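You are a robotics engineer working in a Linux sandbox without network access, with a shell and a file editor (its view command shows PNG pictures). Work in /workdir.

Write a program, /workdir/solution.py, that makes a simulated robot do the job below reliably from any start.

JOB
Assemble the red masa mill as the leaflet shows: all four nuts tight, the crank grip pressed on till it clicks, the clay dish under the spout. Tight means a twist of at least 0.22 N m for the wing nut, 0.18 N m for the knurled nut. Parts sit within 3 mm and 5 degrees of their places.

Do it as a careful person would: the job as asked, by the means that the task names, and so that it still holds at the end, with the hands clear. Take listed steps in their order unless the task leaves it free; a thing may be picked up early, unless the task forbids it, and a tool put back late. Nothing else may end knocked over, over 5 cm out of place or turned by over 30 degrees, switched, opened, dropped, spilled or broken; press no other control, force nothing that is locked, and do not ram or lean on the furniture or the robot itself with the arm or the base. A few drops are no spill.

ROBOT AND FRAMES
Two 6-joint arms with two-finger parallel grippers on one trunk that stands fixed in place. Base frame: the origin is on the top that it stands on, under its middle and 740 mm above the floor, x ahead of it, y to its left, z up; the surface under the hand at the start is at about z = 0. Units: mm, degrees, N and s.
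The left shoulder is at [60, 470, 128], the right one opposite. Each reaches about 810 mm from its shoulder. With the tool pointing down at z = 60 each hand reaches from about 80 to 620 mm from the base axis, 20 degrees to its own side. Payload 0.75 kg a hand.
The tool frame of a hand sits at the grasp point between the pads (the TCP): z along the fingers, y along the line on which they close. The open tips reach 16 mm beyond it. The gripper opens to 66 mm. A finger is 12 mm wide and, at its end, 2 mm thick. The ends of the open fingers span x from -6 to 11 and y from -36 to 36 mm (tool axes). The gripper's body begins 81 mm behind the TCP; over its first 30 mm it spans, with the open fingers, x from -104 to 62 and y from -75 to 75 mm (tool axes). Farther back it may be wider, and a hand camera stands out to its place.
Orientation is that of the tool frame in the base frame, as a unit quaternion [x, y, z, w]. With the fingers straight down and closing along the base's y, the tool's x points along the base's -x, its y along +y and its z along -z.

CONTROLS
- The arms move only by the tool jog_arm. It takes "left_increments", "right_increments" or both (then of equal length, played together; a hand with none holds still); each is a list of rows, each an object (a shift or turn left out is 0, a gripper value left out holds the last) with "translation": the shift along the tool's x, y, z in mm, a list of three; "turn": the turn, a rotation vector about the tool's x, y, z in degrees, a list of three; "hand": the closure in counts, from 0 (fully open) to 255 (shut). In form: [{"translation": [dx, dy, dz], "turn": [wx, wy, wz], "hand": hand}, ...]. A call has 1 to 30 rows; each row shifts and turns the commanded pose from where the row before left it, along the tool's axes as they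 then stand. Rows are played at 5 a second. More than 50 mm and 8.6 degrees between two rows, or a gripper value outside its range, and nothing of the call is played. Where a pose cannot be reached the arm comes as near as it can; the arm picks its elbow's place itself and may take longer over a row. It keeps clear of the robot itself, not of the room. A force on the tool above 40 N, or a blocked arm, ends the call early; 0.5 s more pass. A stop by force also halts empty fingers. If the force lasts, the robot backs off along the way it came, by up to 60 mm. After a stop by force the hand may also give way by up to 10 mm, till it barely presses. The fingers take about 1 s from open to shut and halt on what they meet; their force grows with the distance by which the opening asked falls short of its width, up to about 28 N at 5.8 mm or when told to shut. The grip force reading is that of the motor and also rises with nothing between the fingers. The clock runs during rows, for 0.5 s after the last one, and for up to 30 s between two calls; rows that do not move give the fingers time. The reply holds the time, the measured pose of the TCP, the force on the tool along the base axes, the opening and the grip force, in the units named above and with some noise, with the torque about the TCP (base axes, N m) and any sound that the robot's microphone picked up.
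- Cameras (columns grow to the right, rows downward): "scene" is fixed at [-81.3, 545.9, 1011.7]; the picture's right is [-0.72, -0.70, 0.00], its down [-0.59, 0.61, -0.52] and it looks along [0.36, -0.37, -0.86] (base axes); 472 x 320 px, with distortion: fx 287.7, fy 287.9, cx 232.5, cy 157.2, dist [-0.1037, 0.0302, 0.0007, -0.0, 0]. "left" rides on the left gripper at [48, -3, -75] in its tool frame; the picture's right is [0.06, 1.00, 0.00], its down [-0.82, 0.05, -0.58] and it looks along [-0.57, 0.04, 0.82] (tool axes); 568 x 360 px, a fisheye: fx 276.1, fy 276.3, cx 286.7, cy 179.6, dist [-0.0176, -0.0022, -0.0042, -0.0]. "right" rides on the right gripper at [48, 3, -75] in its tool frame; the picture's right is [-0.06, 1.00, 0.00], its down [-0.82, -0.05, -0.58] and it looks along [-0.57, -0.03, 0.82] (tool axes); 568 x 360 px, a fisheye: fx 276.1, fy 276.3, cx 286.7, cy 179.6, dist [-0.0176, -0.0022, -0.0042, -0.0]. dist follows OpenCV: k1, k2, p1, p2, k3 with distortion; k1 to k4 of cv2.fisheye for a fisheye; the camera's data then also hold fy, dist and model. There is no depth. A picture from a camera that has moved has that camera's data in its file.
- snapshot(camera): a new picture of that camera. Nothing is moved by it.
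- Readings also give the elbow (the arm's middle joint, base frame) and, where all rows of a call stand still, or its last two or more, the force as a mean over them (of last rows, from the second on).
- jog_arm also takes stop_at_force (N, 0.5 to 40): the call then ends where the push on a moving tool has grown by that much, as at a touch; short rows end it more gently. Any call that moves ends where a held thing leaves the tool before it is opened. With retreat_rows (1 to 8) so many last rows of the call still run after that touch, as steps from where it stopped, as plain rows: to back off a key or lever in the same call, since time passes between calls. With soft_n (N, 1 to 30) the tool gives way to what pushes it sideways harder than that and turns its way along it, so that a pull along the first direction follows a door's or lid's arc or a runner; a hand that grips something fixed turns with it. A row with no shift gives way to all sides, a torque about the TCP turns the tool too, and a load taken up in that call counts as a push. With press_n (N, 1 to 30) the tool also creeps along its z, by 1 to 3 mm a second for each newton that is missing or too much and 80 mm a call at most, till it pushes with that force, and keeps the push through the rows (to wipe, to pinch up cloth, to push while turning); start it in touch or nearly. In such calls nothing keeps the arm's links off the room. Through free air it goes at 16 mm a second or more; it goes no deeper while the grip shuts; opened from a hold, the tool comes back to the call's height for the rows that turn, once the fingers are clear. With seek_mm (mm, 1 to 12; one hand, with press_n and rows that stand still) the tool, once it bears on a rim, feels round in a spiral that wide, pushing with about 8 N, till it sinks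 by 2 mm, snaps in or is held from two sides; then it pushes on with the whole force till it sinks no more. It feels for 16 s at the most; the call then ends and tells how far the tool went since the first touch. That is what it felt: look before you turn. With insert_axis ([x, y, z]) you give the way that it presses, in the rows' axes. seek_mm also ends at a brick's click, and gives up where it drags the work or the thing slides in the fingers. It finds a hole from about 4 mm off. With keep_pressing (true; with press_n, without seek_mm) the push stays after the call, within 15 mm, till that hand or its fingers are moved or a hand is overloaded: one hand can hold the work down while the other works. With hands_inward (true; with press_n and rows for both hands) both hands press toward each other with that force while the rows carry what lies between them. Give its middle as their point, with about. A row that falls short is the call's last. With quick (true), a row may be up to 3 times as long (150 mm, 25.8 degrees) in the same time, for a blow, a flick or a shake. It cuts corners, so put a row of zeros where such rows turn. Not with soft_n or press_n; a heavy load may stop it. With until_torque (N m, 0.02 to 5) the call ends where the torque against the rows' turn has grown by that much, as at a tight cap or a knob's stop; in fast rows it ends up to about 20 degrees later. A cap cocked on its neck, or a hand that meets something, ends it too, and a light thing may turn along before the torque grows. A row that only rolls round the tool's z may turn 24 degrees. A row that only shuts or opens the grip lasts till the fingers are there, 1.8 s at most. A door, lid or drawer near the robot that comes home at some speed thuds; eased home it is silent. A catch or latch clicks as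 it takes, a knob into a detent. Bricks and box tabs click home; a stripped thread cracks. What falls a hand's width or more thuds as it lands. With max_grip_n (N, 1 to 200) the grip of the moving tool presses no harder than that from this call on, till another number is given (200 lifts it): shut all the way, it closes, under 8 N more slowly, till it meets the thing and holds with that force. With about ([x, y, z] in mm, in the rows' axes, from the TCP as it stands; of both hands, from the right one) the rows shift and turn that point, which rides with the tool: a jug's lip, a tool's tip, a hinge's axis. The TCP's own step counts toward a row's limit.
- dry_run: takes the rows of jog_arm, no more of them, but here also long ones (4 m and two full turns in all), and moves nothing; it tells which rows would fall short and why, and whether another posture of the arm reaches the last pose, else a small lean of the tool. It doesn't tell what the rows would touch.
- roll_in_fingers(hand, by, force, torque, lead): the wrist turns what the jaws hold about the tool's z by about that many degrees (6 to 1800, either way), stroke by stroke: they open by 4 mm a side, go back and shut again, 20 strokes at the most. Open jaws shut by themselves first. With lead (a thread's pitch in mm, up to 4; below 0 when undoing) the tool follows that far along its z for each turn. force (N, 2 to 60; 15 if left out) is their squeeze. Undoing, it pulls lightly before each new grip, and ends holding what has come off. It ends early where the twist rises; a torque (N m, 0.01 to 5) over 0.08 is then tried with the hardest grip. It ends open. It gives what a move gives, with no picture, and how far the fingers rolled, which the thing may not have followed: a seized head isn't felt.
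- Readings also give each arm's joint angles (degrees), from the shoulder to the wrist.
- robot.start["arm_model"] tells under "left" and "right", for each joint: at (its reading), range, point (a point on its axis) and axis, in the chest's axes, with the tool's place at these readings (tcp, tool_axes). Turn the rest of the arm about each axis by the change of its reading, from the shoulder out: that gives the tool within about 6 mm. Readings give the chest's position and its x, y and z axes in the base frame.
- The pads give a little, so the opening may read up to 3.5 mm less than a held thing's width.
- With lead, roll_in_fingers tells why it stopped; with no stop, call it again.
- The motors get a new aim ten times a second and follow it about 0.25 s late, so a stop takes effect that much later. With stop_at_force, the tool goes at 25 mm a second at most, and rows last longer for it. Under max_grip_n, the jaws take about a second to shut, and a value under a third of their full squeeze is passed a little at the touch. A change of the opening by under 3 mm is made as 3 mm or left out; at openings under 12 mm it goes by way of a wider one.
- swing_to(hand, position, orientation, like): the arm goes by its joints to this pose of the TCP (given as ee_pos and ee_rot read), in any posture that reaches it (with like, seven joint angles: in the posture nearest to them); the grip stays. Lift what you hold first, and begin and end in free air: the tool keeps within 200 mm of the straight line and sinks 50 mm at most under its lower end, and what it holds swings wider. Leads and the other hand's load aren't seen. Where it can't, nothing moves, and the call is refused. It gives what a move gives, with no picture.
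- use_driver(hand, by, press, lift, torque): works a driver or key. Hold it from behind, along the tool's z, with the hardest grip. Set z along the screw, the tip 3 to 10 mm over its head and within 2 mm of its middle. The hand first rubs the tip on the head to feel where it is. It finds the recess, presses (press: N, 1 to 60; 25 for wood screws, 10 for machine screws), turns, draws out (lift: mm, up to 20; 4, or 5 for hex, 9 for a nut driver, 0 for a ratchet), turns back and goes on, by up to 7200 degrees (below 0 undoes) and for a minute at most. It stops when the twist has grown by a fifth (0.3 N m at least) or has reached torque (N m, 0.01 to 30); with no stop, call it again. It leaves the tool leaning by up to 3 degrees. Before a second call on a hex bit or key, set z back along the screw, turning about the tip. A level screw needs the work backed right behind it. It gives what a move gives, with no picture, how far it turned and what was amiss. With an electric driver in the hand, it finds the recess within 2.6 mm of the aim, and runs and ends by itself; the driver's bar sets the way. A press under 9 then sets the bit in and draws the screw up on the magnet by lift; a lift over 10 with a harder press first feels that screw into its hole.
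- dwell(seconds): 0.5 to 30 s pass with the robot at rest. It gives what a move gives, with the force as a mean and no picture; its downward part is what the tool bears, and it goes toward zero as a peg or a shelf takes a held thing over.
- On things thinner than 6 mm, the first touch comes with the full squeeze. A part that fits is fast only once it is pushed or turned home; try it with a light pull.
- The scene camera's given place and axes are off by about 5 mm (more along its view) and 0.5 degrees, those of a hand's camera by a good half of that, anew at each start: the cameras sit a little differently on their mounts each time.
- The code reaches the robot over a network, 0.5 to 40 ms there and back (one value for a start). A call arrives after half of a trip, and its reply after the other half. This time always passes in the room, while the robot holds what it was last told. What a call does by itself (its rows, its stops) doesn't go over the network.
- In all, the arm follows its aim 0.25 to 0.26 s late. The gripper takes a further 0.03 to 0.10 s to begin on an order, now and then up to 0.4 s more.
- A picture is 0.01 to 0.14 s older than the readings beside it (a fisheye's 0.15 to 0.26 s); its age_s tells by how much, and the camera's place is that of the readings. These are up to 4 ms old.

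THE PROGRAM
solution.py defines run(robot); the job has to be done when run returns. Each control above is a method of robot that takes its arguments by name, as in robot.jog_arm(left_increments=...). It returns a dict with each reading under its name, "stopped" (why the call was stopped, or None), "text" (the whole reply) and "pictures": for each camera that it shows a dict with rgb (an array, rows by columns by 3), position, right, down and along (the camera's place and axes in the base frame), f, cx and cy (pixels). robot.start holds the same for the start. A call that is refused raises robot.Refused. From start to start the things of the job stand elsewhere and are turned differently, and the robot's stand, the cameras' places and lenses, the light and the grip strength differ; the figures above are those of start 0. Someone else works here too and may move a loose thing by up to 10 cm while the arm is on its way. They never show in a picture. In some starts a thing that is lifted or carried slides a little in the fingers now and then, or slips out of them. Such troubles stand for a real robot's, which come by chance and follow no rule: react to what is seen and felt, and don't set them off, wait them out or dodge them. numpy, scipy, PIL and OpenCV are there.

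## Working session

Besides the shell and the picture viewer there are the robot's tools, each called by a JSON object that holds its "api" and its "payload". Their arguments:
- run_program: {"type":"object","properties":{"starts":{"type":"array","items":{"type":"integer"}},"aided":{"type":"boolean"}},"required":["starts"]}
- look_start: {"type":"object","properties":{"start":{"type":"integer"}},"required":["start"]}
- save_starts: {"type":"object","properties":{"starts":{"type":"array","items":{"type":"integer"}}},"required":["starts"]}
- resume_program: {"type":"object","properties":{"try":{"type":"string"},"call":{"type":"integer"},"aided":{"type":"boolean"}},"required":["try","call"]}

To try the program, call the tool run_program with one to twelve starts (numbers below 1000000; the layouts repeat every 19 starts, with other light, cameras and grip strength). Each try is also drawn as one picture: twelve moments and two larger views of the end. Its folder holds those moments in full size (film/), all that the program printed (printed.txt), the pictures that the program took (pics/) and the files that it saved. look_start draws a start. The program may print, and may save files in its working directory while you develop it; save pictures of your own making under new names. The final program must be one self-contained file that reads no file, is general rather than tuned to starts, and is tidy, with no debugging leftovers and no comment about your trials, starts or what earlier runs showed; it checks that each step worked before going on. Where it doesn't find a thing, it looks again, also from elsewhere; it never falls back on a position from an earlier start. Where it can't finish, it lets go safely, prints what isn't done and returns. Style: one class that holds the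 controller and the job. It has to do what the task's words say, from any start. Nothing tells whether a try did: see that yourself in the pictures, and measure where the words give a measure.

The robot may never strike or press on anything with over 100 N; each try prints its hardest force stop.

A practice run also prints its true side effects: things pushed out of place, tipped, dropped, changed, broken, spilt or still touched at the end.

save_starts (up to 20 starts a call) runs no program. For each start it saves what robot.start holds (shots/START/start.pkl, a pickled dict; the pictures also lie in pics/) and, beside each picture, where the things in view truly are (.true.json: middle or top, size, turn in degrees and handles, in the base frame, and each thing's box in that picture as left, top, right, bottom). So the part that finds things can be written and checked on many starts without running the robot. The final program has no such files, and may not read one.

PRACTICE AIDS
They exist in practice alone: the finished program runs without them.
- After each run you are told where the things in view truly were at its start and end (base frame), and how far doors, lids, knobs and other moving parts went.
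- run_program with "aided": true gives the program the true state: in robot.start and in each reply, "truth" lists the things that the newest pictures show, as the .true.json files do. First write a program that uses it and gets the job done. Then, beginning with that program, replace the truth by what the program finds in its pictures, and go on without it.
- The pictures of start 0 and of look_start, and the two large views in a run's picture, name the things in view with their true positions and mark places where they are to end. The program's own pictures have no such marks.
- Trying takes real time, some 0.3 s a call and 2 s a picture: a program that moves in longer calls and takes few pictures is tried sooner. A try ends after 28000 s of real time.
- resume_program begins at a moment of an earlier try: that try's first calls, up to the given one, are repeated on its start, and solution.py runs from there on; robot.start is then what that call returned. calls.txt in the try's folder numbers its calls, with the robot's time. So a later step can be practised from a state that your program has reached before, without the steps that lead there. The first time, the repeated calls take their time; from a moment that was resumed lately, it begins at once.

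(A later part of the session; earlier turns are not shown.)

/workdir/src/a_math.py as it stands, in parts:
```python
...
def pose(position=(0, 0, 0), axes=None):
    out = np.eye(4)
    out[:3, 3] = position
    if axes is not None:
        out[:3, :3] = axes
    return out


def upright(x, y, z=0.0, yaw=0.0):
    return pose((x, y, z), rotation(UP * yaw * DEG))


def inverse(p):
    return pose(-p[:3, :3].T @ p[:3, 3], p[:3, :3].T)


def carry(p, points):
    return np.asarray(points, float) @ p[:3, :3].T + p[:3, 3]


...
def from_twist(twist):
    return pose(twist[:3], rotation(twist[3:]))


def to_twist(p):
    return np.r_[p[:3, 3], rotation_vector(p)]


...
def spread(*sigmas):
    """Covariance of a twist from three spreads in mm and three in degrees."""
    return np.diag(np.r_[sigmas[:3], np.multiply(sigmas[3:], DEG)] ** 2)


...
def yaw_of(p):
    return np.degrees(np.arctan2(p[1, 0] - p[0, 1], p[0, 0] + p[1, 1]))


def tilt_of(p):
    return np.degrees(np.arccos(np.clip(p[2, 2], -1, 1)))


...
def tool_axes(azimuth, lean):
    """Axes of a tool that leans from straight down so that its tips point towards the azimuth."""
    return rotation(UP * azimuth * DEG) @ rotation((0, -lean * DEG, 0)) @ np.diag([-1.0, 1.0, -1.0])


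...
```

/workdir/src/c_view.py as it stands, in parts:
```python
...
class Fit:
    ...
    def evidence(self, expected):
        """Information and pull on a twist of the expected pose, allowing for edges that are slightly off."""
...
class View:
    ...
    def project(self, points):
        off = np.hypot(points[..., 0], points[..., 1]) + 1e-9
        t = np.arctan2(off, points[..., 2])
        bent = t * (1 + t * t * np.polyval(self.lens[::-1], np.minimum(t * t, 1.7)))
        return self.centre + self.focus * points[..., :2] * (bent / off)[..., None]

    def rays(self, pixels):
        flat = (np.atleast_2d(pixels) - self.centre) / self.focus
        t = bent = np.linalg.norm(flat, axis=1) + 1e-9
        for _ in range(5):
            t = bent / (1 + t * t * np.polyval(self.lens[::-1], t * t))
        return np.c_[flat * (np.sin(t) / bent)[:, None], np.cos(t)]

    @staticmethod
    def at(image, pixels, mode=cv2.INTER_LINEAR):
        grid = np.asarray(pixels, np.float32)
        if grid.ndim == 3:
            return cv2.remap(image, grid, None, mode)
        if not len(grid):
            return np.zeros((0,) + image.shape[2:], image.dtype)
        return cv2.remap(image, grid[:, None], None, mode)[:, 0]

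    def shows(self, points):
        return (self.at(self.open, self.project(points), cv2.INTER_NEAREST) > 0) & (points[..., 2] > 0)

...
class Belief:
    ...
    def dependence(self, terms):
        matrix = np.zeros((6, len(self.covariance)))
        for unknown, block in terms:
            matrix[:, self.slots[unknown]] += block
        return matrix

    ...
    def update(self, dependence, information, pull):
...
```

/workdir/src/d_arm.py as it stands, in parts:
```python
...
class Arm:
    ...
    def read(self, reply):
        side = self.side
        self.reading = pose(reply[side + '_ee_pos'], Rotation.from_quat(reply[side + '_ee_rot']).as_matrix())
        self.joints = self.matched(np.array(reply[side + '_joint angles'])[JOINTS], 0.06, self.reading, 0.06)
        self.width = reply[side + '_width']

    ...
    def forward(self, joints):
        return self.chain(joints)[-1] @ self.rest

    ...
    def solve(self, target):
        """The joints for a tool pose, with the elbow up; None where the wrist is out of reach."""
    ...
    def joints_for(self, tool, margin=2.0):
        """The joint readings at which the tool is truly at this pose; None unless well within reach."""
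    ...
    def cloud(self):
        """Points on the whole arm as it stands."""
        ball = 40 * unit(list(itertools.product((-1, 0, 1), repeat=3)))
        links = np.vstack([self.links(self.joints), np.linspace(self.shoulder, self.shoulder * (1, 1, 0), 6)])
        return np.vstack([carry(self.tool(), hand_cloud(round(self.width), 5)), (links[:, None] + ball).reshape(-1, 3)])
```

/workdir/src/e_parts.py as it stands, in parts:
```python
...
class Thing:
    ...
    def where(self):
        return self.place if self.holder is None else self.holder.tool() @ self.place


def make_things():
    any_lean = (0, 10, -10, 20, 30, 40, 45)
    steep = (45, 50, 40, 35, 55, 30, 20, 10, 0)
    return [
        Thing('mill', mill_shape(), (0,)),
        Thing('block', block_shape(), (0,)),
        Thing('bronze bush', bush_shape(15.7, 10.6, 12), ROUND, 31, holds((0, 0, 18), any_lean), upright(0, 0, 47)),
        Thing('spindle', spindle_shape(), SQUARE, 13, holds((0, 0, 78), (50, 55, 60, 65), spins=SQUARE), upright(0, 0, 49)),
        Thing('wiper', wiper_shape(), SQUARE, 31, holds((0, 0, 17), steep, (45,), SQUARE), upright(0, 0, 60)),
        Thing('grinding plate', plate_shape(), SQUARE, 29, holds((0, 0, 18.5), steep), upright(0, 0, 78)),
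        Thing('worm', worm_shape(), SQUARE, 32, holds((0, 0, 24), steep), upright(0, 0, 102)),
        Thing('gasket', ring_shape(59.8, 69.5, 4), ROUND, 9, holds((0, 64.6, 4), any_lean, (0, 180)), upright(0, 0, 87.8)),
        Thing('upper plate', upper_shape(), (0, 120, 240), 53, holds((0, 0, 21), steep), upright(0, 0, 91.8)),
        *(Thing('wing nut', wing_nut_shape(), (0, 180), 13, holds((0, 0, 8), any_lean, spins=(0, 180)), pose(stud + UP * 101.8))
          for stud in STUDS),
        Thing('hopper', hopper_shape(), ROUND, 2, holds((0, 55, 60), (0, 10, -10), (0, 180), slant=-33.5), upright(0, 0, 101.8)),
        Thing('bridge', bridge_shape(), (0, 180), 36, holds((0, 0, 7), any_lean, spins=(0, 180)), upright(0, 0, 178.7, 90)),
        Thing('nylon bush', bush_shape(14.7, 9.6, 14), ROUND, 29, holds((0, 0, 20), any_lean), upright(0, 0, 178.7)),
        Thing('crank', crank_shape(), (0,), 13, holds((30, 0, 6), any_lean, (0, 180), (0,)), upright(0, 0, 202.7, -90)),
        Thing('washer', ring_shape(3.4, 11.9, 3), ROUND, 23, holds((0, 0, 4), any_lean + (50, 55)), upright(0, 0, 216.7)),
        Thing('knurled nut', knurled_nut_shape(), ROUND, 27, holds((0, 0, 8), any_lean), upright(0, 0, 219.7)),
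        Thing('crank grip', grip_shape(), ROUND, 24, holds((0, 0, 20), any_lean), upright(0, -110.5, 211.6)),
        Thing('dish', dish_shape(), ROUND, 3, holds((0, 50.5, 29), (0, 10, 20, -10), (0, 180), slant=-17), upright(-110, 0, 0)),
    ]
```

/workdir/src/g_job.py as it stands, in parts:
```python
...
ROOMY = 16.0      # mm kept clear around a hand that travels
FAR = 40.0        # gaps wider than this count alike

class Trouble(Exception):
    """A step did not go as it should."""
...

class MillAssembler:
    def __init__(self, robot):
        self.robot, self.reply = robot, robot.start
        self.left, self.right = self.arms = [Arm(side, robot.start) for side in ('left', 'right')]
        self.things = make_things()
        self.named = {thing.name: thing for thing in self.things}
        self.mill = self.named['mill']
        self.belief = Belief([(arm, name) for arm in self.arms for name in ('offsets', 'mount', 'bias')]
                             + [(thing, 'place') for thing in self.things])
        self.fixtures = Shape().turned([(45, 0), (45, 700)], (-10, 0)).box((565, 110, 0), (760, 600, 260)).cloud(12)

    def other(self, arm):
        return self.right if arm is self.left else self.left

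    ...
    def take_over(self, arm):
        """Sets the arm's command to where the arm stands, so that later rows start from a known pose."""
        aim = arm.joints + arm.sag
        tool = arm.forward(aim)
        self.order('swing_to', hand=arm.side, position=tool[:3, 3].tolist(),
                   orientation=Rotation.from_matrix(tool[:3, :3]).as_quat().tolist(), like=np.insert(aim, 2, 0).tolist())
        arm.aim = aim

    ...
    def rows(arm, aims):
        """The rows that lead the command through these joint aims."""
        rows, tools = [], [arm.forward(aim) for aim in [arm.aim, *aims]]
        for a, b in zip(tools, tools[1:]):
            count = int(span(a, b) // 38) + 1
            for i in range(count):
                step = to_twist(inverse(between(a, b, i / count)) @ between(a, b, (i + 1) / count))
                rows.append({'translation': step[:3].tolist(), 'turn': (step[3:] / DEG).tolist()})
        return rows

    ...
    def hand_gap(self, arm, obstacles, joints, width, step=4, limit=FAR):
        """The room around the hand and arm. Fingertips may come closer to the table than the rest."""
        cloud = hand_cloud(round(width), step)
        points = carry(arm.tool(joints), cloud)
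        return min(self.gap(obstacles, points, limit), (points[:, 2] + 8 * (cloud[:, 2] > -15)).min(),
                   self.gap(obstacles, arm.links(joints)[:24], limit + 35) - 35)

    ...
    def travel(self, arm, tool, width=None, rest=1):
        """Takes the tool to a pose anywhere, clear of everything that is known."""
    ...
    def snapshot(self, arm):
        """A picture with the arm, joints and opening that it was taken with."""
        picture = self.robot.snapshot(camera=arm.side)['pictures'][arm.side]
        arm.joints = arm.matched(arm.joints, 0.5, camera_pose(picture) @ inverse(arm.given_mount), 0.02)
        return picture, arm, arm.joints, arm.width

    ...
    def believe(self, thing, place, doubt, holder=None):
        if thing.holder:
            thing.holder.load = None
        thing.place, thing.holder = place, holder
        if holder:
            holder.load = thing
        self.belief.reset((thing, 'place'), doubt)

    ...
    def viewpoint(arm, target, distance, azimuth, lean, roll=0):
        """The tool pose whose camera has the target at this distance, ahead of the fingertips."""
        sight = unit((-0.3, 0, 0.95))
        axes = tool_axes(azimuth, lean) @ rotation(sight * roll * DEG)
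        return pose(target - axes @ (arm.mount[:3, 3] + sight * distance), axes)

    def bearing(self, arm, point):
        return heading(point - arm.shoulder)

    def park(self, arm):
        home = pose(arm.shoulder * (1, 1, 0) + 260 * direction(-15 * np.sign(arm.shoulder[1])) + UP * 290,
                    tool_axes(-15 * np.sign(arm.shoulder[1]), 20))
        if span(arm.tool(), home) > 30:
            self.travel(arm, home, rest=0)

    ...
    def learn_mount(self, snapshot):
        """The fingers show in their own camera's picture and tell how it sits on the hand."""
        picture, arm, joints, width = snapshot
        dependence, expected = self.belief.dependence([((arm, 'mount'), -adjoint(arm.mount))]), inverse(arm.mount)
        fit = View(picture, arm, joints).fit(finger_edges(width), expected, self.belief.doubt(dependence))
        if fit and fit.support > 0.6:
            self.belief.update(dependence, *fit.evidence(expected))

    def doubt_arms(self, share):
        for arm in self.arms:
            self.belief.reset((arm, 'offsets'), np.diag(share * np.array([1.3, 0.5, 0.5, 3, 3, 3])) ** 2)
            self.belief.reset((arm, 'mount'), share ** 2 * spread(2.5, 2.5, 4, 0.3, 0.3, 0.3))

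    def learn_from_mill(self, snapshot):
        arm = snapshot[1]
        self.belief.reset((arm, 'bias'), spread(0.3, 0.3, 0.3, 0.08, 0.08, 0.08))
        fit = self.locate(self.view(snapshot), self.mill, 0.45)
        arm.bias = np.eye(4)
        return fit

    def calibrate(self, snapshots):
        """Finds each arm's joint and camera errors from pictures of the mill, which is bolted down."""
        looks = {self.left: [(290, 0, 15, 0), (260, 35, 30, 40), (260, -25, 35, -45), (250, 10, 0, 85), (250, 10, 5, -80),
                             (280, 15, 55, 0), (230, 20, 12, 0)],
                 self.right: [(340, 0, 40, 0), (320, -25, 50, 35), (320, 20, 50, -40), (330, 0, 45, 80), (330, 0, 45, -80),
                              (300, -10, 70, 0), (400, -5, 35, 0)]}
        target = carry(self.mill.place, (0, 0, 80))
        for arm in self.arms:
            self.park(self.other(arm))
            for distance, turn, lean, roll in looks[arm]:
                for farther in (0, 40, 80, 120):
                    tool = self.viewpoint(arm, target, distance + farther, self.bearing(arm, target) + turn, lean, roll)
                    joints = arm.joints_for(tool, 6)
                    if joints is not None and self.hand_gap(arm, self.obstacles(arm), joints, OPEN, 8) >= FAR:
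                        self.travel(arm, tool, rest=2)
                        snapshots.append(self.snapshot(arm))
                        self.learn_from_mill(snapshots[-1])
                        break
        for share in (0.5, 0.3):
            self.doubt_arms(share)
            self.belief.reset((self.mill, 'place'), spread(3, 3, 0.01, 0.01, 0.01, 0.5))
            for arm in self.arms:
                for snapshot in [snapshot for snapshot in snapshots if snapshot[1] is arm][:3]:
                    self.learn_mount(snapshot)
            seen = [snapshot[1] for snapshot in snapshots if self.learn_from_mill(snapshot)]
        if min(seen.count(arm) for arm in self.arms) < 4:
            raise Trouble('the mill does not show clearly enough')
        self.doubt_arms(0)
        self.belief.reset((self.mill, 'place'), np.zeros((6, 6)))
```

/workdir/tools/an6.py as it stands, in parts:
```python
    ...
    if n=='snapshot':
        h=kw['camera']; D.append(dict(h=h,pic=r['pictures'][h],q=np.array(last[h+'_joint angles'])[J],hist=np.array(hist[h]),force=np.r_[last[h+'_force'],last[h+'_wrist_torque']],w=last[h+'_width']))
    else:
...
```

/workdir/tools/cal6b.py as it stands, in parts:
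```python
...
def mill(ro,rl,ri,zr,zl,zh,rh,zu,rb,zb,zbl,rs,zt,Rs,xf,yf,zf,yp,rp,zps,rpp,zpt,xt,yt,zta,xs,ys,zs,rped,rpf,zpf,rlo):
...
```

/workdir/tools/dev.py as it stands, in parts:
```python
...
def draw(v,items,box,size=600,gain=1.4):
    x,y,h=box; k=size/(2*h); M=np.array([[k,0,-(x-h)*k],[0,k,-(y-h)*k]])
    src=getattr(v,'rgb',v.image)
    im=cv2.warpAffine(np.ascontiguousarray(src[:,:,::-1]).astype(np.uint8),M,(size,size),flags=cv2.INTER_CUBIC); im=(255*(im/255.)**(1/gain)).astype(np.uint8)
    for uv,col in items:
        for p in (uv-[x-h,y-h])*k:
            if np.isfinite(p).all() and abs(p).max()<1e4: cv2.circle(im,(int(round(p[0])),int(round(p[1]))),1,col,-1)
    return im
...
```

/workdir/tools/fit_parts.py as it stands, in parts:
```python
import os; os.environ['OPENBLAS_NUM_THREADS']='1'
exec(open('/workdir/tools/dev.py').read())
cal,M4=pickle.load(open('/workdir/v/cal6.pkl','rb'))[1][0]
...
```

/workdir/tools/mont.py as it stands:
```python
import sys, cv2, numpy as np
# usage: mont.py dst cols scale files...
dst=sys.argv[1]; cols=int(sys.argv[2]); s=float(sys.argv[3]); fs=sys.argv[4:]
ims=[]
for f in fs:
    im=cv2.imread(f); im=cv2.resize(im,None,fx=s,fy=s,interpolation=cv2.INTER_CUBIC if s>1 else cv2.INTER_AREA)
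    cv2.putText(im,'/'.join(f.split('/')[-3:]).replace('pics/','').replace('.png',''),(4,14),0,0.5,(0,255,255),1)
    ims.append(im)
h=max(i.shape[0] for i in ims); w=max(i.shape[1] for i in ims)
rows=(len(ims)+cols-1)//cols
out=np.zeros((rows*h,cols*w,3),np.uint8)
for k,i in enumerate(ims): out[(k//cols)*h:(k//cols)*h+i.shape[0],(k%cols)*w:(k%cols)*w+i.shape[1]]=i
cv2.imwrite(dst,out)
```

```bash
cd /workdir && python - <<'E'
s=open('/workdir/src/g_job.py').read()
s=s.replace("(points[:, 2] + 8 * (cloud[:, 2] > -15)).min(),","(points[:, 2] + 8 * (cloud[:, 2] > -15)).min() - self.floor,")
s=s.replace("        self.fixtures =","        self.floor = TALLEST\n        self.fixtures =")
s=s.replace("FAR = 40.0 ","TALLEST = 200.0   # nothing on the table is higher; the hands stay above it till they have seen the table\nFAR = 40.0 ")
a=s.index("    def calibrate(self"); b=s.index("        for share in (0.5")
s=s[:a]+'''    def photograph(self, arm, target, distance, turn=0, leans=(-10, 5, 20, 35), roll=0):
        """A snapshot of the target from the nearest viewpoint like this that has room; None if none has."""
        obstacles = self.obstacles(arm)
        for farther, lean in itertools.product((0, 30, 60, 100, 140), leans):
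            tool = self.viewpoint(arm, target, distance + farther, self.bearing(arm, target) + turn, lean, roll)
            joints = arm.joints_for(tool, 6)
            if joints is not None and self.hand_gap(arm, obstacles, joints, arm.width, 8) > ROOMY + 4:
                self.travel(arm, tool, rest=2)
                return self.snapshot(arm)
        return None

    def survey(self):
        """Pictures of the whole table, from above."""
        targets = {self.right: [(220, -60), (370, -90), (540, -160), (350, -290), (190, -270)],
                   self.left: [(440, 520), (260, 470), (440, 300), (250, 260), (230, 70), (380, 110)]}
        snapshots = []
        for arm in (self.right, self.left):
            self.park(self.other(arm))
            snapshots += [self.photograph(arm, np.array([*target, 0.0]), 310) for target in targets[arm]]
        return [snapshot for snapshot in snapshots if snapshot]

    def find_mill(self, snapshots):
        """The mill is the largest red patch."""
        patches = []
        for snapshot in snapshots:
            red, green, blue = np.moveaxis(cv2.blur(np.asarray(snapshot[0]['rgb'], np.float32), (3, 3)) + 8, 2, 0)
            mask = (red > 1.4 * green) & (red > 1.3 * blue) & (green < 1.3 * blue)
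            _, _, stats, middles = cv2.connectedComponentsWithStats(mask.astype(np.uint8))
            patches += [(area, middle, snapshot) for area, middle in zip(stats[1:, 4], middles[1:])]
        for _, middle, snapshot in sorted(patches, key=lambda patch: -patch[0])[:4]:
            view, fits = self.view(snapshot), []
            spot = view.spot(middle, 65)
            for yaw in (0, 12, -12):
                self.believe(self.mill, upright(*spot[:2], 0, yaw), spread(15, 15, 0.01, 0.01, 0.01, 4))
                doubt = self.belief.doubt(self.dependence(view, self.mill))
                fit = view.fit(self.mill.shape, inverse(view.eye()) @ self.mill.place, doubt, keep=10)
                fits += [fit] if fit else []
            best = max(fits, key=lambda fit: fit.support, default=None)
            if best and best.support > 0.45:
                place = view.eye() @ best.place
                self.believe(self.mill, upright(*place[:2, 3], 0, yaw_of(place)), spread(20, 20, 0.01, 0.01, 0.01, 4))
                self.belief.update(self.dependence(view, self.mill), *best.evidence(inverse(view.eye()) @ self.mill.place))
                return
        raise Trouble('the mill is not in sight')

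    def calibrate(self, snapshots):
        """Finds each arm's joint and camera errors from pictures of the mill, which is bolted down."""
        looks = {self.left: [(260, 35, 25, 40), (260, -20, 30, -45), (250, 10, 0, 85), (250, 10, 5, -80), (280, 15, 42, 0),
                             (230, 20, 0, 0)],
                 self.right: [(340, 0, 35, 0), (320, -25, 40, 35), (320, 20, 40, -40), (330, 0, 35, 80), (330, 0, 35, -80),
                              (400, -5, 45, 0)]}
        for arm in self.arms:
            self.park(self.other(arm))
            for distance, turn, lean, roll in looks[arm]:
                snapshot = self.photograph(arm, carry(self.mill.place, (0, 0, 80)), distance, turn, (lean, lean + 8), roll)
                if snapshot:
                    snapshots.append(snapshot)
                    self.learn_from_mill(snapshot)
'''+s[b:]
s+='''
    def get_ready(self):
        for arm in self.arms:
            self.take_over(arm)
        self.doubt_arms(1)
        snapshots = self.survey()
        for arm in self.arms:
            self.learn_mount(next(snapshot for snapshot in snapshots if snapshot[1] is arm))
        self.find_mill(snapshots)
        self.calibrate(snapshots)
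        return snapshots
'''
open('/workdir/src/g_job.py','w').write(s)
s=open('/workdir/src/c_view.py').read()
s=s.replace('''    @staticmethod
    def at(''','''    def spot(self, pixel, height):
        """The point at this height that a pixel shows."""
        eye = self.eye()
        ray = eye[:3, :3] @ self.rays(pixel)[0]
        return eye[:3, 3] + ray * (height - eye[2, 3]) / min(ray[2], -0.05)

    @staticmethod
    def at(''')
open('/workdir/src/c_view.py','w').write(s)
E
cat > tools/devjob.py <<'E'
import os; os.environ['OPENBLAS_NUM_THREADS']='1'; os.environ['OMP_NUM_THREADS']='1'
import sys,types,traceback
exec(open('/workdir/tools/dev.py').read()); cv2.setNumThreads(0)
import io
class Counted:
    def __init__(s,robot): s._r=robot; s.start=robot.start; s.Refused=robot.Refused; s.n=0; s.t=0; s.real=0; s.truth={}; s.note(robot.start)
    def note(s,r):
        s.t=r.get('time_s',s.t); w=0
        for t in r.get('truth') or []:
            n=t['name']
            if n=='wing nut': n+=str(w); w+=1
            s.truth[n]=t
    def __getattr__(s,name):
        def f(**kw):
            t=time.time(); s.n+=1; r=getattr(s._r,name)(**kw); s.real+=time.time()-t; s.note(r); return r
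        return f
class P(pickle.Pickler):
    def persistent_id(s,o):
        if isinstance(o,Counted): return 'robot'
        if isinstance(o,type) and o.__name__ in ('Arm','Thing','Shape','Belief','Dev','MillAssembler','Fit','View','Exp') : return o.__name__
class U(pickle.Unpickler):
    def persistent_load(s,k): return s.robot if k=='robot' else globals().get(k,Dev)
def save(o,path):
    with open(path,'wb') as f: P(f).dump(o)
def load(path,robot=None):
    with open(path,'rb') as f: u=U(f); u.robot=robot; return u.load()
def fmt(p): return '%s yaw %.1f tilt %.1f'%(p[:3,3].round(1),yaw_of(p),tilt_of(p))
class Dev(MillAssembler):
    verbose=True; keep=True
    def __init__(s,robot):
        super().__init__(Counted(robot)); s.moves=[]; s.fits=[]
    def say(s,*a): print(f'[{s.robot.n} {s.robot.t:.0f}s]',*a,flush=True)
    def log(s,*a):
        with open('log.txt','a') as f: print(f'[{s.robot.n} {s.robot.t:.0f}s]',*a,file=f)
    def order(s,control,**kw):
        r=super().order(control,**kw)
        if control!='jog_arm' or r['stopped'] or 'sound' in r or any(w in r['text'] for w in ('click','thud','crack','reach')): s.log(control,r['stopped'],{k:v for k,v in r.items() if not k.startswith(('left_','right_','chest','head','text','pictures','truth','time_s','stopped'))},'|'.join(l for l in r['text'].split('\n') if not l.startswith(('left_','right_','chest','head','time_s')))[:500])
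        return r
    def glide(s,arm,way,pace,rest=0,lead=None,width=None):
        q0,aim0,sag0=arm.joints,arm.aim,arm.sag
        super().glide(arm,way,pace,rest,lead,width)
        s.moves.append((s.robot.n,arm.side,q0,aim0,sag0,way[-1],way[-2] if len(way)>1 else q0,arm.aim,arm.joints,lead is None,arm.load and arm.load.name,s.reply[arm.side+'_force'],s.reply[arm.side+'_wrist_torque']))
    def snapshot(s,arm):
        r=super().snapshot(arm); r[0]['n']=s.robot.n; return r
    def view(s,snapshot):
        v=MillAssembler.view(snapshot); v.rgb=snapshot[0]['rgb']; v.n=snapshot[0].get('n',0); return v
    def locate(s,view,thing,least=0.35,**kw):
        before=inverse(view.eye())@thing.where(); dep=s.dependence(view,thing); got=[]; orig=view.fit
        def fit(*a,**k): got.append((orig(*a,**k),a)); return got[-1][0]
        view.fit=fit; sur=[]; so=s.belief.surprise; s.belief.surprise=lambda *a:(sur.append(so(*a)),sur[-1])[1]
        try: r=super().locate(view,thing,least,**kw)
        finally: del view.fit; del s.belief.surprise
        f=got[-1][0] if got else None
        if f is None: s.log('fit',view.n,view.arm.side[0],thing.name,'hidden'); return r
        d=to_twist(inverse(before)@f.place)
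        s.log('fit',view.n,view.arm.side[0],thing.name,'OK' if r else 'REJ','sup %.2f n %d sur %.1f'%(f.support,len(f.points),sur[-1] if sur else -1),'d',np.r_[d[:3],d[3:]/DEG].round(1),'dist %.0f'%np.linalg.norm(f.place[:3,3]))
        if s.keep:
            uv=view.project(carry(f.place,f.points)); c=(uv.max(0)+uv.min(0))/2; h=max((uv.max(0)-uv.min(0)).max()/2*1.3,25)
            im=draw(view,[(uv,(255,0,255) if r else (0,0,255))],(c[0],c[1],h),400); cv2.putText(im,'%d%s %s %.2f'%(view.n,view.arm.side[0],thing.name,f.support),(4,14),0,0.5,(0,255,255))
            os.makedirs('fits',exist_ok=True); cv2.imwrite('fits/%04d_%s.jpg'%(view.n,thing.name.replace(' ','_')),im)
        return r
    def checkpoint(s,name):
        save(s,f'ck_{name}.pkl'); s.say('checkpoint',name,'call',s.robot.n,'cpu %.0f real %.0f'%(time.process_time(),s.robot.real))
    @classmethod
    def resume(cls,robot,path):
        s=load(path,Counted(robot)); s.__class__=cls; s.reply=robot.start; s.moves=[]
        for a in s.arms: a.read(robot.start)
        new=make_things()
        for a,b in zip(s.things,new):
            for k,v in vars(b).items():
                if k not in ('place','holder','seated') or not hasattr(a,k): setattr(a,k,v)
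        return s
E
cat > solution.py <<'E'
exec(open('/workdir/tools/devjob.py').read(),globals())
def run(robot):
    s=Dev(robot); s.keep=False
    try:
        shots=s.get_ready()
        s.say('mill',fmt(s.mill.place),*[(a.offsets.round(1),to_twist(inverse(a.given_mount)@a.mount)[:3].round(1)) for a in s.arms])
        save((s,shots,s.robot.truth if 0 else robot.start.get('truth')),'survey.pkl'); s.checkpoint('ready')
    except Exception: traceback.print_exc(file=sys.stdout); save(s,'fail.pkl')
E
cat > tools/fake.py <<'E'
exec(open('/workdir/tools/devjob.py').read())
class Fake:
    """kinematic stand-in for planner tests"""
    class Refused(Exception): pass
    def __init__(s,n):
        s.start=pickle.load(open(f'/workdir/shots/{n}/start.pkl','rb')); s.arms={h:Arm(h,s.start) for h in ('left','right')}
        s.cmd={h:a.forward(a.joints) for h,a in s.arms.items()}; s.w={h:66. for h in s.arms}; s.t=0
        s.start['truth']=json.load(open(f'/workdir/shots/{n}/pics/000_scene.true.json'))
        if isinstance(s.start['truth'],dict): s.start['truth']=s.start['truth']['things']
    def reply(s):
        r={'stopped':None,'text':'','time_s':s.t,'pictures':{}}
        for h,a in s.arms.items():
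            T=s.cmd[h]; q=a.solve(T); assert q is not None
            r.update({h+'_ee_pos':T[:3,3],h+'_ee_rot':Rotation.from_matrix(T[:3,:3]).as_quat(),h+'_joint angles':np.insert(q,2,0),h+'_width':s.w[h],h+'_force':[0,0,0],h+'_wrist_torque':[0,0,0]})
        return r
    def jog_arm(s,left_increments=(),right_increments=(),**kw):
        for h,rows in (('left',left_increments),('right',right_increments)):
            assert len(rows)<=30
            for r in rows:
                t,w=np.array(r.get('translation',[0,0,0])),np.array(r.get('turn',[0,0,0])); assert np.linalg.norm(t)<=50 and np.linalg.norm(w)<=8.6
                s.cmd[h]=s.cmd[h]@from_twist(np.r_[t,w*DEG])
                if 'hand' in r: s.w[h]=66*(1-r['hand']/255)
        s.t+=0.5+0.2*max(len(left_increments),len(right_increments)); return s.reply()
    def dry_run(s,**kw): return {'text':'every row is in reach','stopped':None}
    def swing_to(s,hand,position,orientation,like=None):
        s.cmd[hand]=pose(position,Rotation.from_quat(orientation).as_matrix()); return s.reply()
    def snapshot(s,camera):
        p=dict(s.start['pictures'][camera]); c=s.cmd[camera]@s.arms[camera].given_mount; p.update(position=c[:3,3],right=c[:3,0],down=c[:3,1],along=c[:3,2]); return {'pictures':{camera:p}}
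E
cd /tmp && cat > /tmp/j.py <<'E'
exec(open('/workdir/tools/fake.py').read())
s=Dev(Fake(4)); s.keep=False
o=s.travel
def tr(arm,tool,*a,**k):
    t=time.time(); o(arm,tool,*a,**k); s.say(arm.side,tool[:3,3].round(),arm.joints.round(),'%.2f'%(time.time()-t))
s.travel=tr
sh=s.survey(); s.believe(s.mill,upright(393,93),spread(1,1,1,1,1,1)); s.learn_from_mill=lambda x:1; s.learn_mount=lambda x:1
s.calibrate(sh)
E
python /tmp/j.py
```

```text
[1 2s] left [311. 403. 290.] [ 15. -32. 109.   0.  81.  -0.] 0.22
[2 6s] right [220. -72. 255.] [ 68.  24.  54.  -0. 114.  -1.] 0.12
[4 8s] right [ 325. -152.  244.] [50.  6. 78.  1. 89. -0.] 0.11
[6 11s] right [ 478. -205.  244.] [32. 27. 49. -0. 99. -1.] 0.11
[8 13s] right [ 343. -299.  255.] [ 31.  -0.  85.   0. 105.  -0.] 0.11
[10 16s] right [ 187. -282.  255.] [ 57. -19. 105.  -1. 103.  -1.] 0.12
[12 18s] right [ 311. -403.  290.] [ 15. -31. 109.   1.  82.   0.] 0.20
[13 21s] left [429. 522. 254.] [ -8.  11.  72.  -0. 108.  -1.] 0.18
[15 24s] left [249. 473. 254.] [ -0. -26. 111.   0. 104.  -1.] 0.15
[17 27s] left [432. 307. 254.] [ 24.  18.  62.  -1. 111.   0.] 0.14
[19 29s] left [245. 270. 254.] [ 47. -11.  97.   0. 103.  -1.] 0.11
[21 32s] left [229.  81. 254.] [ 67.  23.  55.  -1. 113.   0.] 0.12
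[23 34s] left [332. 169. 243.] [47.  5. 81.  1. 88. -1.] 0.11
[25 37s] left [271. 110. 243.] [ 74.   7.  85. -31.  85.  27.] 0.13
[27 40s] left [351. 251. 248.] [ 18. -11. 105.  36.  74. -17.] 0.19
[30 48s] left [344. 103. 237.] [ 62.  16.  71. -23.  87. -59.] 0.19
[33 56s] left [350. 157. 259.] [39. -1. 89. 18. 73. 76.] 0.24
[35 60s] left [194. 229. 248.] [ 83. -37. 128. -35.  63.  57.] 0.18
[37 63s] left [368. 110. 252.] [ 49.  27.  48.   1. 106.  21.] 0.22
[39 66s] left [311. 403. 290.] [ 15. -32. 109.  -1.  81.  -0.] 0.22
[40 70s] right [301. -71. 253.] [59.  0. 93.  0. 52. -1.] 0.21
[42 73s] right [204. -56. 252.] [ 80.  -9. 106. -30.  47.  90.] 0.23
[44 78s] right [ 338. -139.  255.] [ 43. -12. 109.  22.  41. -81.] 0.47
[46 83s] right [ 290. -127.  265.] [ 42. -14. 113.  43.  47.  34.] 0.39
[48 89s] right [266. -80. 253.] [ 75.  -7. 110. -45.  43. -34.] 0.43
[50 95s] right [ 240. -128.  245.] [ 66. -21. 119. -14.  38.  21.] 0.20
```

{"api": "run_program", "payload": {"starts": [4,8,1], "aided": true}}

```text
start 4: the program ran to its end; ended at 82 s after 44 calls; force stops 0; side effects: none; picture: runs/008_start4/film.png
truly, at the start (base frame, mm): bronze bush middle [342.0, -54.0, 11.0], turned -79.0 degrees; mill spindle middle [166.0, -300.0, 98.0], turned -64.0 degrees; masa wiper middle [247.0, 170.0, 9.0], turned -13.0 degrees; grinding plate middle [284.0, 328.0, 12.0], turned -93.0 degrees; corn hopper middle [456.0, 579.0, 35.0], turned -81.0 degrees; feed worm middle [304.0, -121.0, 17.0], turned -96.0 degrees; ring gasket middle [243.0, 505.0, 16.0], turned -89.0 degrees; upper plate middle [452.0, 352.0, 15.0], turned -90.0 degrees; bearing bridge middle [616.0, -201.0, 7.0], turned -98.0 degrees; nylon bush middle [363.0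, -104.0, 12.0], turned -92.0 degrees; mill crank middle [490.0, -90.0, 15.0], turned -96.0 degrees; crank washer middle [144.0, -256.0, 39.0], turned -64.0 degrees; clay dish middle [340.0, -288.0, 19.0], turned -94.0 degrees; wing nut middle [187.0, -24.0, 10.0], turned -51.0 degrees; wing nut middle [130.0, -29.0, 10.0], turned -34.0 degrees; wing nut middle [226.0, -111.0, 10.0], turned -18.0 degrees
truly, at the end (base frame, mm): bronze bush middle [342.0, -54.0, 11.0], turned -79.0 degrees; mill spindle middle [166.0, -300.0, 98.0], turned -64.0 degrees; masa wiper middle [247.0, 170.0, 9.0], turned -13.0 degrees; grinding plate middle [284.0, 328.0, 12.0], turned -93.0 degrees; corn hopper middle [456.0, 579.0, 35.0], turned -81.0 degrees; feed worm middle [304.0, -121.0, 17.0], turned -96.0 degrees; ring gasket middle [243.0, 505.0, 16.0], turned -89.0 degrees; upper plate middle [452.0, 352.0, 15.0], turned -90.0 degrees; bearing bridge middle [616.0, -201.0, 7.0], turned -98.0 degrees; nylon bush middle [363.0, -104.0, 12.0], turned -92.0 degrees; mill crank middle [490.0, -90.0, 15.0], turned -96.0 degrees; crank washer middle [144.0, -256.0, 39.0], turned -64.0 degrees; clay dish middle [340.0, -288.0, 19.0], turned -94.0 degrees; wing nut middle [187.0, -24.0, 10.0], turned -51.0 degrees; wing nut middle [130.0, -29.0, 10.0], turned -34.0 degrees; wing nut middle [226.0, -111.0, 10.0], turned -18.0 degrees
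Traceback (most recent call last):
  File "solution.py", line 5, in run
    shots=s.get_ready()
  File "/workdir/src/g_job.py", line 391, in get_ready
    self.calibrate(snapshots)
    ~~~~~~~~~~~~~~^^^^^^^^^^^
  File "/workdir/src/g_job.py", line 367, in calibrate
    snapshot = self.photograph(arm, carry(self.mill.place, (0, 0, 80)), distance, turn, (lean, lean + 8), roll)
  File "/workdir/src/g_job.py", line 320, in photograph
    self.travel(arm, tool, rest=2)
    ~~~~~~~~~~~^^^^^^^^^^^^^^^^^^^
  File "/workdir/src/g_job.py", line 206, in travel
    self.glide(arm, way, paces, rest, width=width)
    ~~~~~~~~~~^^^^^^^^^^^^^^^^^^^^^^^^^^^^^^^^^^^^
  File "<string>", line 41, in glide
  File "/workdir/src/g_job.py", line 92, in glide
    self.play(arm, aims, width, rest)
    ~~~~~~~~~^^^^^^^^^^^^^^^^^^^^^^^^
  File "/workdir/src/g_job.py", line 72, in play
    raise Trouble(f"the {arm.side} arm stopped: {reply['stopped'] or 'out of reach'}")
<run_path>.Trouble: the right arm stopped: out of reach

start 8: the program ran to its end; ended at 84 s after 44 calls; force stops 0; side effects: none; picture: runs/008_start8/film.png
truly, at the start (base frame, mm): bronze bush middle [287.0, -91.0, 11.0], turned -62.0 degrees; mill spindle middle [192.0, -267.0, 98.0], turned -114.0 degrees; masa wiper middle [204.0, 141.0, 9.0], turned -49.0 degrees; grinding plate middle [252.0, 319.0, 12.0], turned -96.0 degrees; corn hopper middle [441.0, 541.0, 35.0], turned -99.0 degrees; feed worm middle [358.0, -188.0, 17.0], turned -69.0 degrees; ring gasket middle [257.0, 504.0, 16.0], turned -107.0 degrees; upper plate middle [452.0, 352.0, 15.0], turned -90.0 degrees; bearing bridge middle [559.0, -109.0, 7.0], turned -80.0 degrees; nylon bush middle [303.0, -188.0, 12.0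], turned -82.0 degrees; mill crank middle [463.0, -103.0, 15.0], turned -115.0 degrees; crank washer middle [212.0, -221.0, 39.0], turned -114.0 degrees; clay dish middle [355.0, -296.0, 19.0], turned -92.0 degrees; wing nut middle [243.0, 14.0, 10.0], turned -7.0 degrees; wing nut middle [319.0, -1.0, 10.0], turned 17.0 degrees; wing nut middle [171.0, -98.0, 10.0], turned 49.0 degrees
truly, at the end (base frame, mm): bronze bush middle [287.0, -91.0, 11.0], turned -62.0 degrees; mill spindle middle [192.0, -267.0, 98.0], turned -114.0 degrees; masa wiper middle [204.0, 141.0, 9.0], turned -49.0 degrees; grinding plate middle [252.0, 319.0, 12.0], turned -96.0 degrees; corn hopper middle [441.0, 541.0, 35.0], turned -99.0 degrees; feed worm middle [358.0, -188.0, 17.0], turned -69.0 degrees; ring gasket middle [257.0, 504.0, 16.0], turned -107.0 degrees; upper plate middle [452.0, 352.0, 15.0], turned -90.0 degrees; bearing bridge middle [559.0, -109.0, 7.0], turned -80.0 degrees; nylon bush middle [303.0, -188.0, 12.0], turned -82.0 degrees; mill crank middle [463.0, -103.0, 15.0], turned -115.0 degrees; crank washer middle [212.0, -221.0, 39.0], turned -114.0 degrees; clay dish middle [355.0, -296.0, 19.0], turned -92.0 degrees; wing nut middle [243.0, 14.0, 10.0], turned -7.0 degrees; wing nut middle [319.0, -1.0, 10.0], turned 17.0 degrees; wing nut middle [171.0, -98.0, 10.0], turned 49.0 degrees
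Traceback (most recent call last):
  File "solution.py", line 5, in run
    shots=s.get_ready()
  File "/workdir/src/g_job.py", line 391, in get_ready
    self.calibrate(snapshots)
    ~~~~~~~~~~~~~~^^^^^^^^^^^
  File "/workdir/src/g_job.py", line 367, in calibrate
    snapshot = self.photograph(arm, carry(self.mill.place, (0, 0, 80)), distance, turn, (lean, lean + 8), roll)
  File "/workdir/src/g_job.py", line 320, in photograph
    self.travel(arm, tool, rest=2)
    ~~~~~~~~~~~^^^^^^^^^^^^^^^^^^^
  File "/workdir/src/g_job.py", line 206, in travel
    self.glide(arm, way, paces, rest, width=width)
    ~~~~~~~~~~^^^^^^^^^^^^^^^^^^^^^^^^^^^^^^^^^^^^
  File "<string>", line 41, in glide
  File "/workdir/src/g_job.py", line 92, in glide
    self.play(arm, aims, width, rest)
    ~~~~~~~~~^^^^^^^^^^^^^^^^^^^^^^^^
  File "/workdir/src/g_job.py", line 72, in play
    raise Trouble(f"the {arm.side} arm stopped: {reply['stopped'] or 'out of reach'}")
<run_path>.Trouble: the right arm stopped: out of reach

start 1: the program ran to its end; ended at 82 s after 44 calls; force stops 0; side effects: none; picture: runs/008_start1/film.png
truly, at the start (base frame, mm): bronze bush middle [348.0, -57.0, 11.0], turned -98.0 degrees; mill spindle middle [179.0, -323.0, 98.0], turned -108.0 degrees; masa wiper middle [190.0, 135.0, 9.0], turned -28.0 degrees; grinding plate middle [281.0, 318.0, 12.0], turned -100.0 degrees; corn hopper middle [462.0, 576.0, 35.0], turned -96.0 degrees; feed worm middle [364.0, -190.0, 17.0], turned -98.0 degrees; ring gasket middle [241.0, 506.0, 16.0], turned -72.0 degrees; upper plate middle [452.0, 352.0, 15.0], turned -90.0 degrees; bearing bridge middle [606.0, -150.0, 7.0], turned -78.0 degrees; nylon bush middle [305.0, -182.0, 12.0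], turned -116.0 degrees; mill crank middle [505.0, -107.0, 15.0], turned -69.0 degrees; crank washer middle [194.0, -275.0, 39.0], turned -108.0 degrees; clay dish middle [375.0, -312.0, 19.0], turned -109.0 degrees; wing nut middle [175.0, 27.0, 10.0], turned 12.0 degrees; wing nut middle [157.0, -39.0, 10.0], turned 11.0 degrees; wing nut middle [253.0, -128.0, 10.0], turned 31.0 degrees
truly, at the end (base frame, mm): bronze bush middle [348.0, -57.0, 11.0], turned -98.0 degrees; mill spindle middle [179.0, -323.0, 98.0], turned -108.0 degrees; masa wiper middle [190.0, 135.0, 9.0], turned -28.0 degrees; grinding plate middle [281.0, 318.0, 12.0], turned -100.0 degrees; corn hopper middle [462.0, 576.0, 35.0], turned -96.0 degrees; feed worm middle [364.0, -190.0, 17.0], turned -98.0 degrees; ring gasket middle [241.0, 506.0, 16.0], turned -72.0 degrees; upper plate middle [452.0, 352.0, 15.0], turned -90.0 degrees; bearing bridge middle [606.0, -150.0, 7.0], turned -78.0 degrees; nylon bush middle [305.0, -182.0, 12.0], turned -116.0 degrees; mill crank middle [505.0, -107.0, 15.0], turned -69.0 degrees; crank washer middle [194.0, -275.0, 39.0], turned -108.0 degrees; clay dish middle [375.0, -312.0, 19.0], turned -109.0 degrees; wing nut middle [175.0, 27.0, 10.0], turned 12.0 degrees; wing nut middle [157.0, -39.0, 10.0], turned 11.0 degrees; wing nut middle [253.0, -128.0, 10.0], turned 31.0 degrees
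Traceback (most recent call last):
  File "solution.py", line 5, in run
    shots=s.get_ready()
  File "/workdir/src/g_job.py", line 391, in get_ready
    self.calibrate(snapshots)
    ~~~~~~~~~~~~~~^^^^^^^^^^^
  File "/workdir/src/g_job.py", line 367, in calibrate
    snapshot = self.photograph(arm, carry(self.mill.place, (0, 0, 80)), distance, turn, (lean, lean + 8), roll)
  File "/workdir/src/g_job.py", line 320, in photograph
    self.travel(arm, tool, rest=2)
    ~~~~~~~~~~~^^^^^^^^^^^^^^^^^^^
  File "/workdir/src/g_job.py", line 206, in travel
    self.glide(arm, way, paces, rest, width=width)
    ~~~~~~~~~~^^^^^^^^^^^^^^^^^^^^^^^^^^^^^^^^^^^^
  File "<string>", line 41, in glide
  File "/workdir/src/g_job.py", line 92, in glide
    self.play(arm, aims, width, rest)
    ~~~~~~~~~^^^^^^^^^^^^^^^^^^^^^^^^
  File "/workdir/src/g_job.py", line 72, in play
    raise Trouble(f"the {arm.side} arm stopped: {reply['stopped'] or 'out of reach'}")
<run_path>.Trouble: the right arm stopped: out of reach
```

```bash
cd /workdir && cut -c1-420 runs/008_start4/log.txt | tail -22; python - <<'E'
exec(open('/workdir/tools/devjob.py').read())
s=load('runs/008_start4/fail.pkl'); print(s.right.joints, fmt(s.right.tool()), s.right.tool()[:3,:3], fmt(s.mill.place))
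E
python tools/mont.py v/a.png 2 1.3 runs/008_start4/film/11*.png runs/008_start4/film/05*.png
```

```text
[1 1s] swing_to None {} 
[2 2s] swing_to None {} 
[28 45s] fit 28 l mill OK sup 0.68 n 798 sur 1.2 d [1.4 0.1 0.8 0.3 0.  0.1] dist 353
[30 49s] fit 30 l mill OK sup 0.64 n 700 sur 1.3 d [-0.4 -1.6  0.3 -0.1  0.2 -0.1] dist 381
[32 54s] fit 32 l mill OK sup 0.67 n 703 sur 1.7 d [ 1.3 -0.3  0.8  0.  -0.1  0.1] dist 326
[35 62s] fit 35 l mill OK sup 0.67 n 831 sur 1.7 d [-1.1 -0.8  0.1 -0.1  0.1 -0. ] dist 353
[37 67s] fit 37 l mill OK sup 0.67 n 797 sur 2.3 d [-0.  -1.1  1.   0.1 -0.1 -0.1] dist 390
[39 70s] fit 39 l mill OK sup 0.69 n 738 sur 1.3 d [-0.4  0.5 -0.2 -0.   0.1 -0. ] dist 335
[42 78s] fit 42 r mill OK sup 0.58 n 689 sur 1.9 d [ -7.7 -11.5  -2.5   0.2   0.9  -1.6] dist 383
[43 81s] jog_arm None {'right hand out of reach, approached as far as the arm can': "row 10 (row 10: the arm would meet the robot's body; short by 7.0 mm and 4.0 degrees)", "right joints allow a turn about the tool's z of": [90.0, -250.0]} right hand out of reach, approached as far as the arm can: row 10 (row 10: the arm would meet the robot's body; short by 7.0 mm and 4.0 degrees)|right joints allow a turn about the
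[44 82s] swing_to None {} 
[ 76.5   -6.13 103.13 -24.03  48.39  77.89] [217.3 -52.1 247.8] yaw 87.8 tilt 138.3 [[-0.86 -0.28  0.44]
 [-0.02  0.87  0.5 ]
 [-0.52  0.42 -0.75]] [394.  94.   0.] yaw -0.1 tilt 0.0
```

View /workdir/runs/008_start4/film.png

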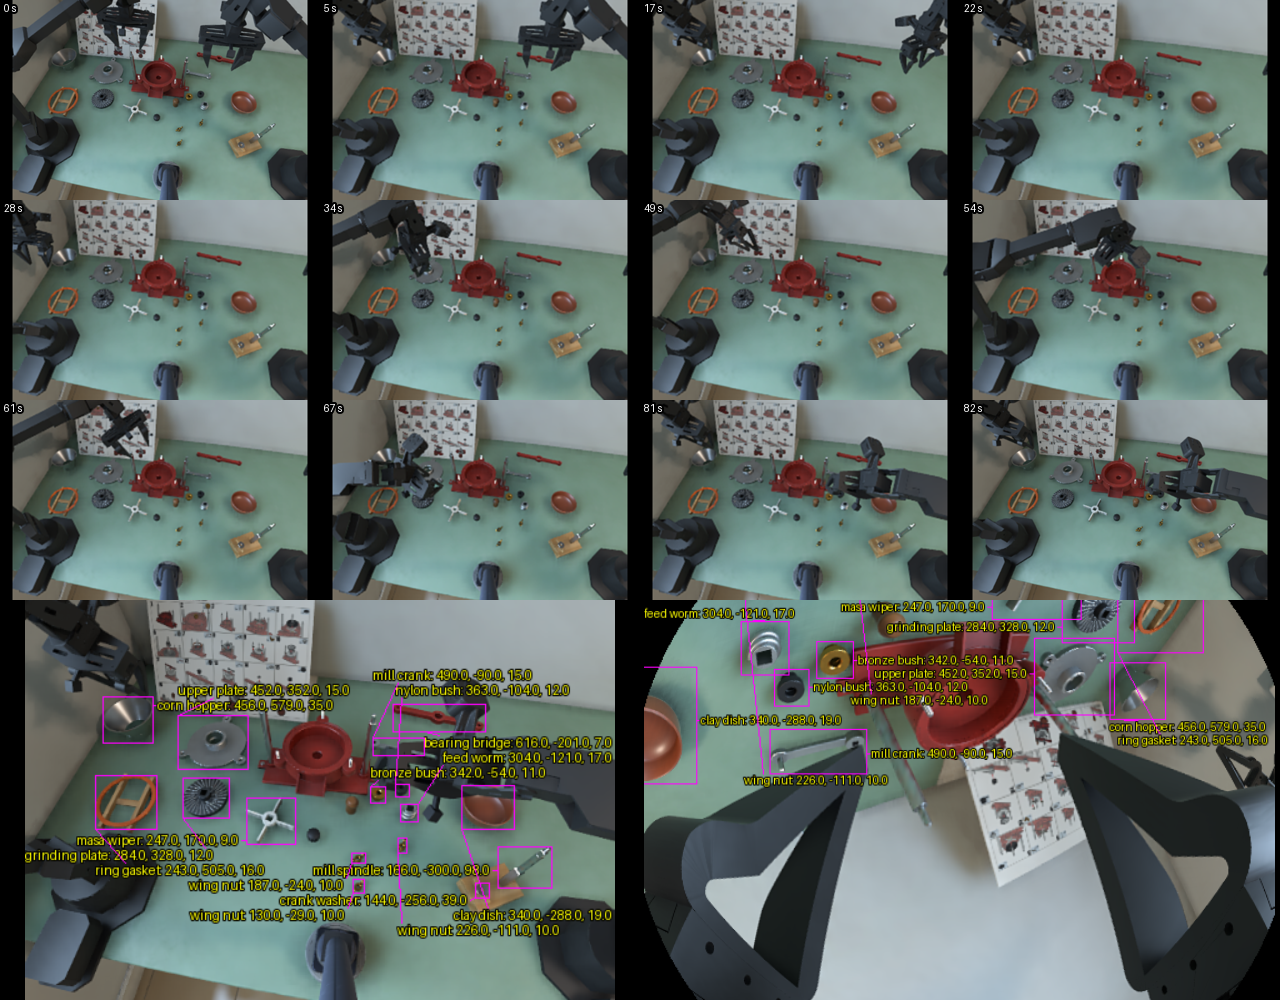

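```bash
cd /workdir && cat > solution.py <<'E'
exec(open('/workdir/tools/devjob.py').read(),globals())
def run(robot):
    s=Dev(robot); s.keep=False
    for a in s.arms: s.take_over(a)
    s.park(s.left); a=s.right; s.park(a); out=[]; rng=np.random.default_rng(1)
    s.travel(a,pose((380,-200,300),tool_axes(40,10)))
    t0=time.time()
    while len(out)<260:
        R=tool_axes(rng.uniform(-60,240),rng.choice([0,0,rng.uniform(-15,60)])); z=rng.uniform(15,300); y=rng.uniform(-300,120)
        T=[pose((x,y,z),R) for x in np.arange(340,-20,-12.5)]; Q=[a.joints_for(t) for t in T]
        ok=[i for i,q in enumerate(Q) if q is not None]
        if len(ok)<20 or ok[0]>2 or ok[-1]-ok[0]+1!=len(ok) or abs(np.diff([Q[i] for i in ok],axis=0)).max()>30 or abs(Q[ok[0]][5]-a.joints[5])>150: continue
        T=[a.forward(a.aim)]+[T[i] for i in ok]; rows=[]
        for p,q in zip(T,T[1:]):
            tw=to_twist(inverse(p)@q); rows.append({'translation':tw[:3].tolist(),'turn':(tw[3:]/DEG).tolist()})
        try: r=robot.dry_run(right_increments=rows)
        except robot.Refused as e: r={'text':'REFUSED '+str(e)}
        out.append((T[1:],[Q[i] for i in ok],{k:v for k,v in r.items() if k not in('pictures','truth')}))
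    pickle.dump(out,open('dry.pkl','wb')); print(time.time()-t0)
    for o in out[:3]: print(o[2])
E
```

```text
(no output)
```

{"api": "run_program", "payload": {"starts": [4], "aided": true}}

```text
start 4: the program ran to its end; ended at 27 s after 265 calls; force stops 0; side effects: none; picture: runs/009_start4/film.png
truly, at the start (base frame, mm): bronze bush middle [342.0, -54.0, 11.0], turned -79.0 degrees; mill spindle middle [166.0, -300.0, 98.0], turned -64.0 degrees; masa wiper middle [247.0, 170.0, 9.0], turned -13.0 degrees; grinding plate middle [284.0, 328.0, 12.0], turned -93.0 degrees; corn hopper middle [456.0, 579.0, 35.0], turned -81.0 degrees; feed worm middle [304.0, -121.0, 17.0], turned -96.0 degrees; ring gasket middle [243.0, 505.0, 16.0], turned -89.0 degrees; upper plate middle [452.0, 352.0, 15.0], turned -90.0 degrees; bearing bridge middle [616.0, -201.0, 7.0], turned -98.0 degrees; nylon bush middle [363.0, -104.0, 12.0], turned -92.0 degrees; mill crank middle [490.0, -90.0, 15.0], turned -96.0 degrees; crank washer middle [144.0, -256.0, 39.0], turned -64.0 degrees; clay dish middle [340.0, -288.0, 19.0], turned -94.0 degrees; wing nut middle [187.0, -24.0, 10.0], turned -51.0 degrees; wing nut middle [130.0, -29.0, 10.0], turned -34.0 degrees; wing nut middle [226.0, -111.0, 10.0], turned -18.0 degrees
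truly, at the end (base frame, mm): bronze bush middle [342.0, -54.0, 11.0], turned -79.0 degrees; mill spindle middle [166.0, -300.0, 98.0], turned -64.0 degrees; masa wiper middle [247.0, 170.0, 9.0], turned -13.0 degrees; grinding plate middle [284.0, 328.0, 12.0], turned -93.0 degrees; corn hopper middle [456.0, 579.0, 35.0], turned -81.0 degrees; feed worm middle [304.0, -121.0, 17.0], turned -96.0 degrees; ring gasket middle [243.0, 505.0, 16.0], turned -89.0 degrees; upper plate middle [452.0, 352.0, 15.0], turned -90.0 degrees; bearing bridge middle [616.0, -201.0, 7.0], turned -98.0 degrees; nylon bush middle [363.0, -104.0, 12.0], turned -92.0 degrees; mill crank middle [490.0, -90.0, 15.0], turned -96.0 degrees; crank washer middle [144.0, -256.0, 39.0], turned -64.0 degrees; clay dish middle [340.0, -288.0, 19.0], turned -94.0 degrees; wing nut middle [187.0, -24.0, 10.0], turned -51.0 degrees; wing nut middle [130.0, -29.0, 10.0], turned -34.0 degrees; wing nut middle [226.0, -111.0, 10.0], turned -18.0 degrees
159.22378754615784
{'stopped': None, 'text': "right hand would fall short: row 18, 19, 20, 21, 22, 23, 24, 25, 26, 27, 28, 29 (row 18: the arm would meet the robot's body; short by 4.0 mm and 0.0 degrees; no clear posture reaches the last pose from here)", 'right hand would fall short': "row 18, 19, 20, 21, 22, 23, 24, 25, 26, 27, 28, 29 (row 18: the arm would meet the robot's body; short by 4.0 mm and 0.0 degrees; no clear posture reaches the last pose from here)"}
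{'stopped': None, 'text': "right hand would fall short: row 17, 18, 19, 20, 21, 22, 23, 24, 25, 26, 27, 28, 29 (row 17: the arm would meet the robot's body; short by 14.0 mm and 0.0 degrees; no clear posture reaches the last pose from here)", 'right hand would fall short': "row 17, 18, 19, 20, 21, 22, 23, 24, 25, 26, 27, 28, 29 (row 17: the arm would meet the robot's body; short by 14.0 mm and 0.0 degrees; no clear posture reaches the last pose from here)"}
{'stopped': None, 'text': "right hand would fall short: row 18, 19, 20, 21, 22, 23, 24, 25, 26, 27, 28, 29 (row 18: the arm would meet the robot's body; short by 13.0 mm and 0.0 degrees; no clear posture reaches the last pose from here)", 'right hand would fall short': "row 18, 19, 20, 21, 22, 23, 24, 25, 26, 27, 28, 29 (row 18: the arm would meet the robot's body; short by 13.0 mm and 0.0 degrees; no clear posture reaches the last pose from here)"}
```

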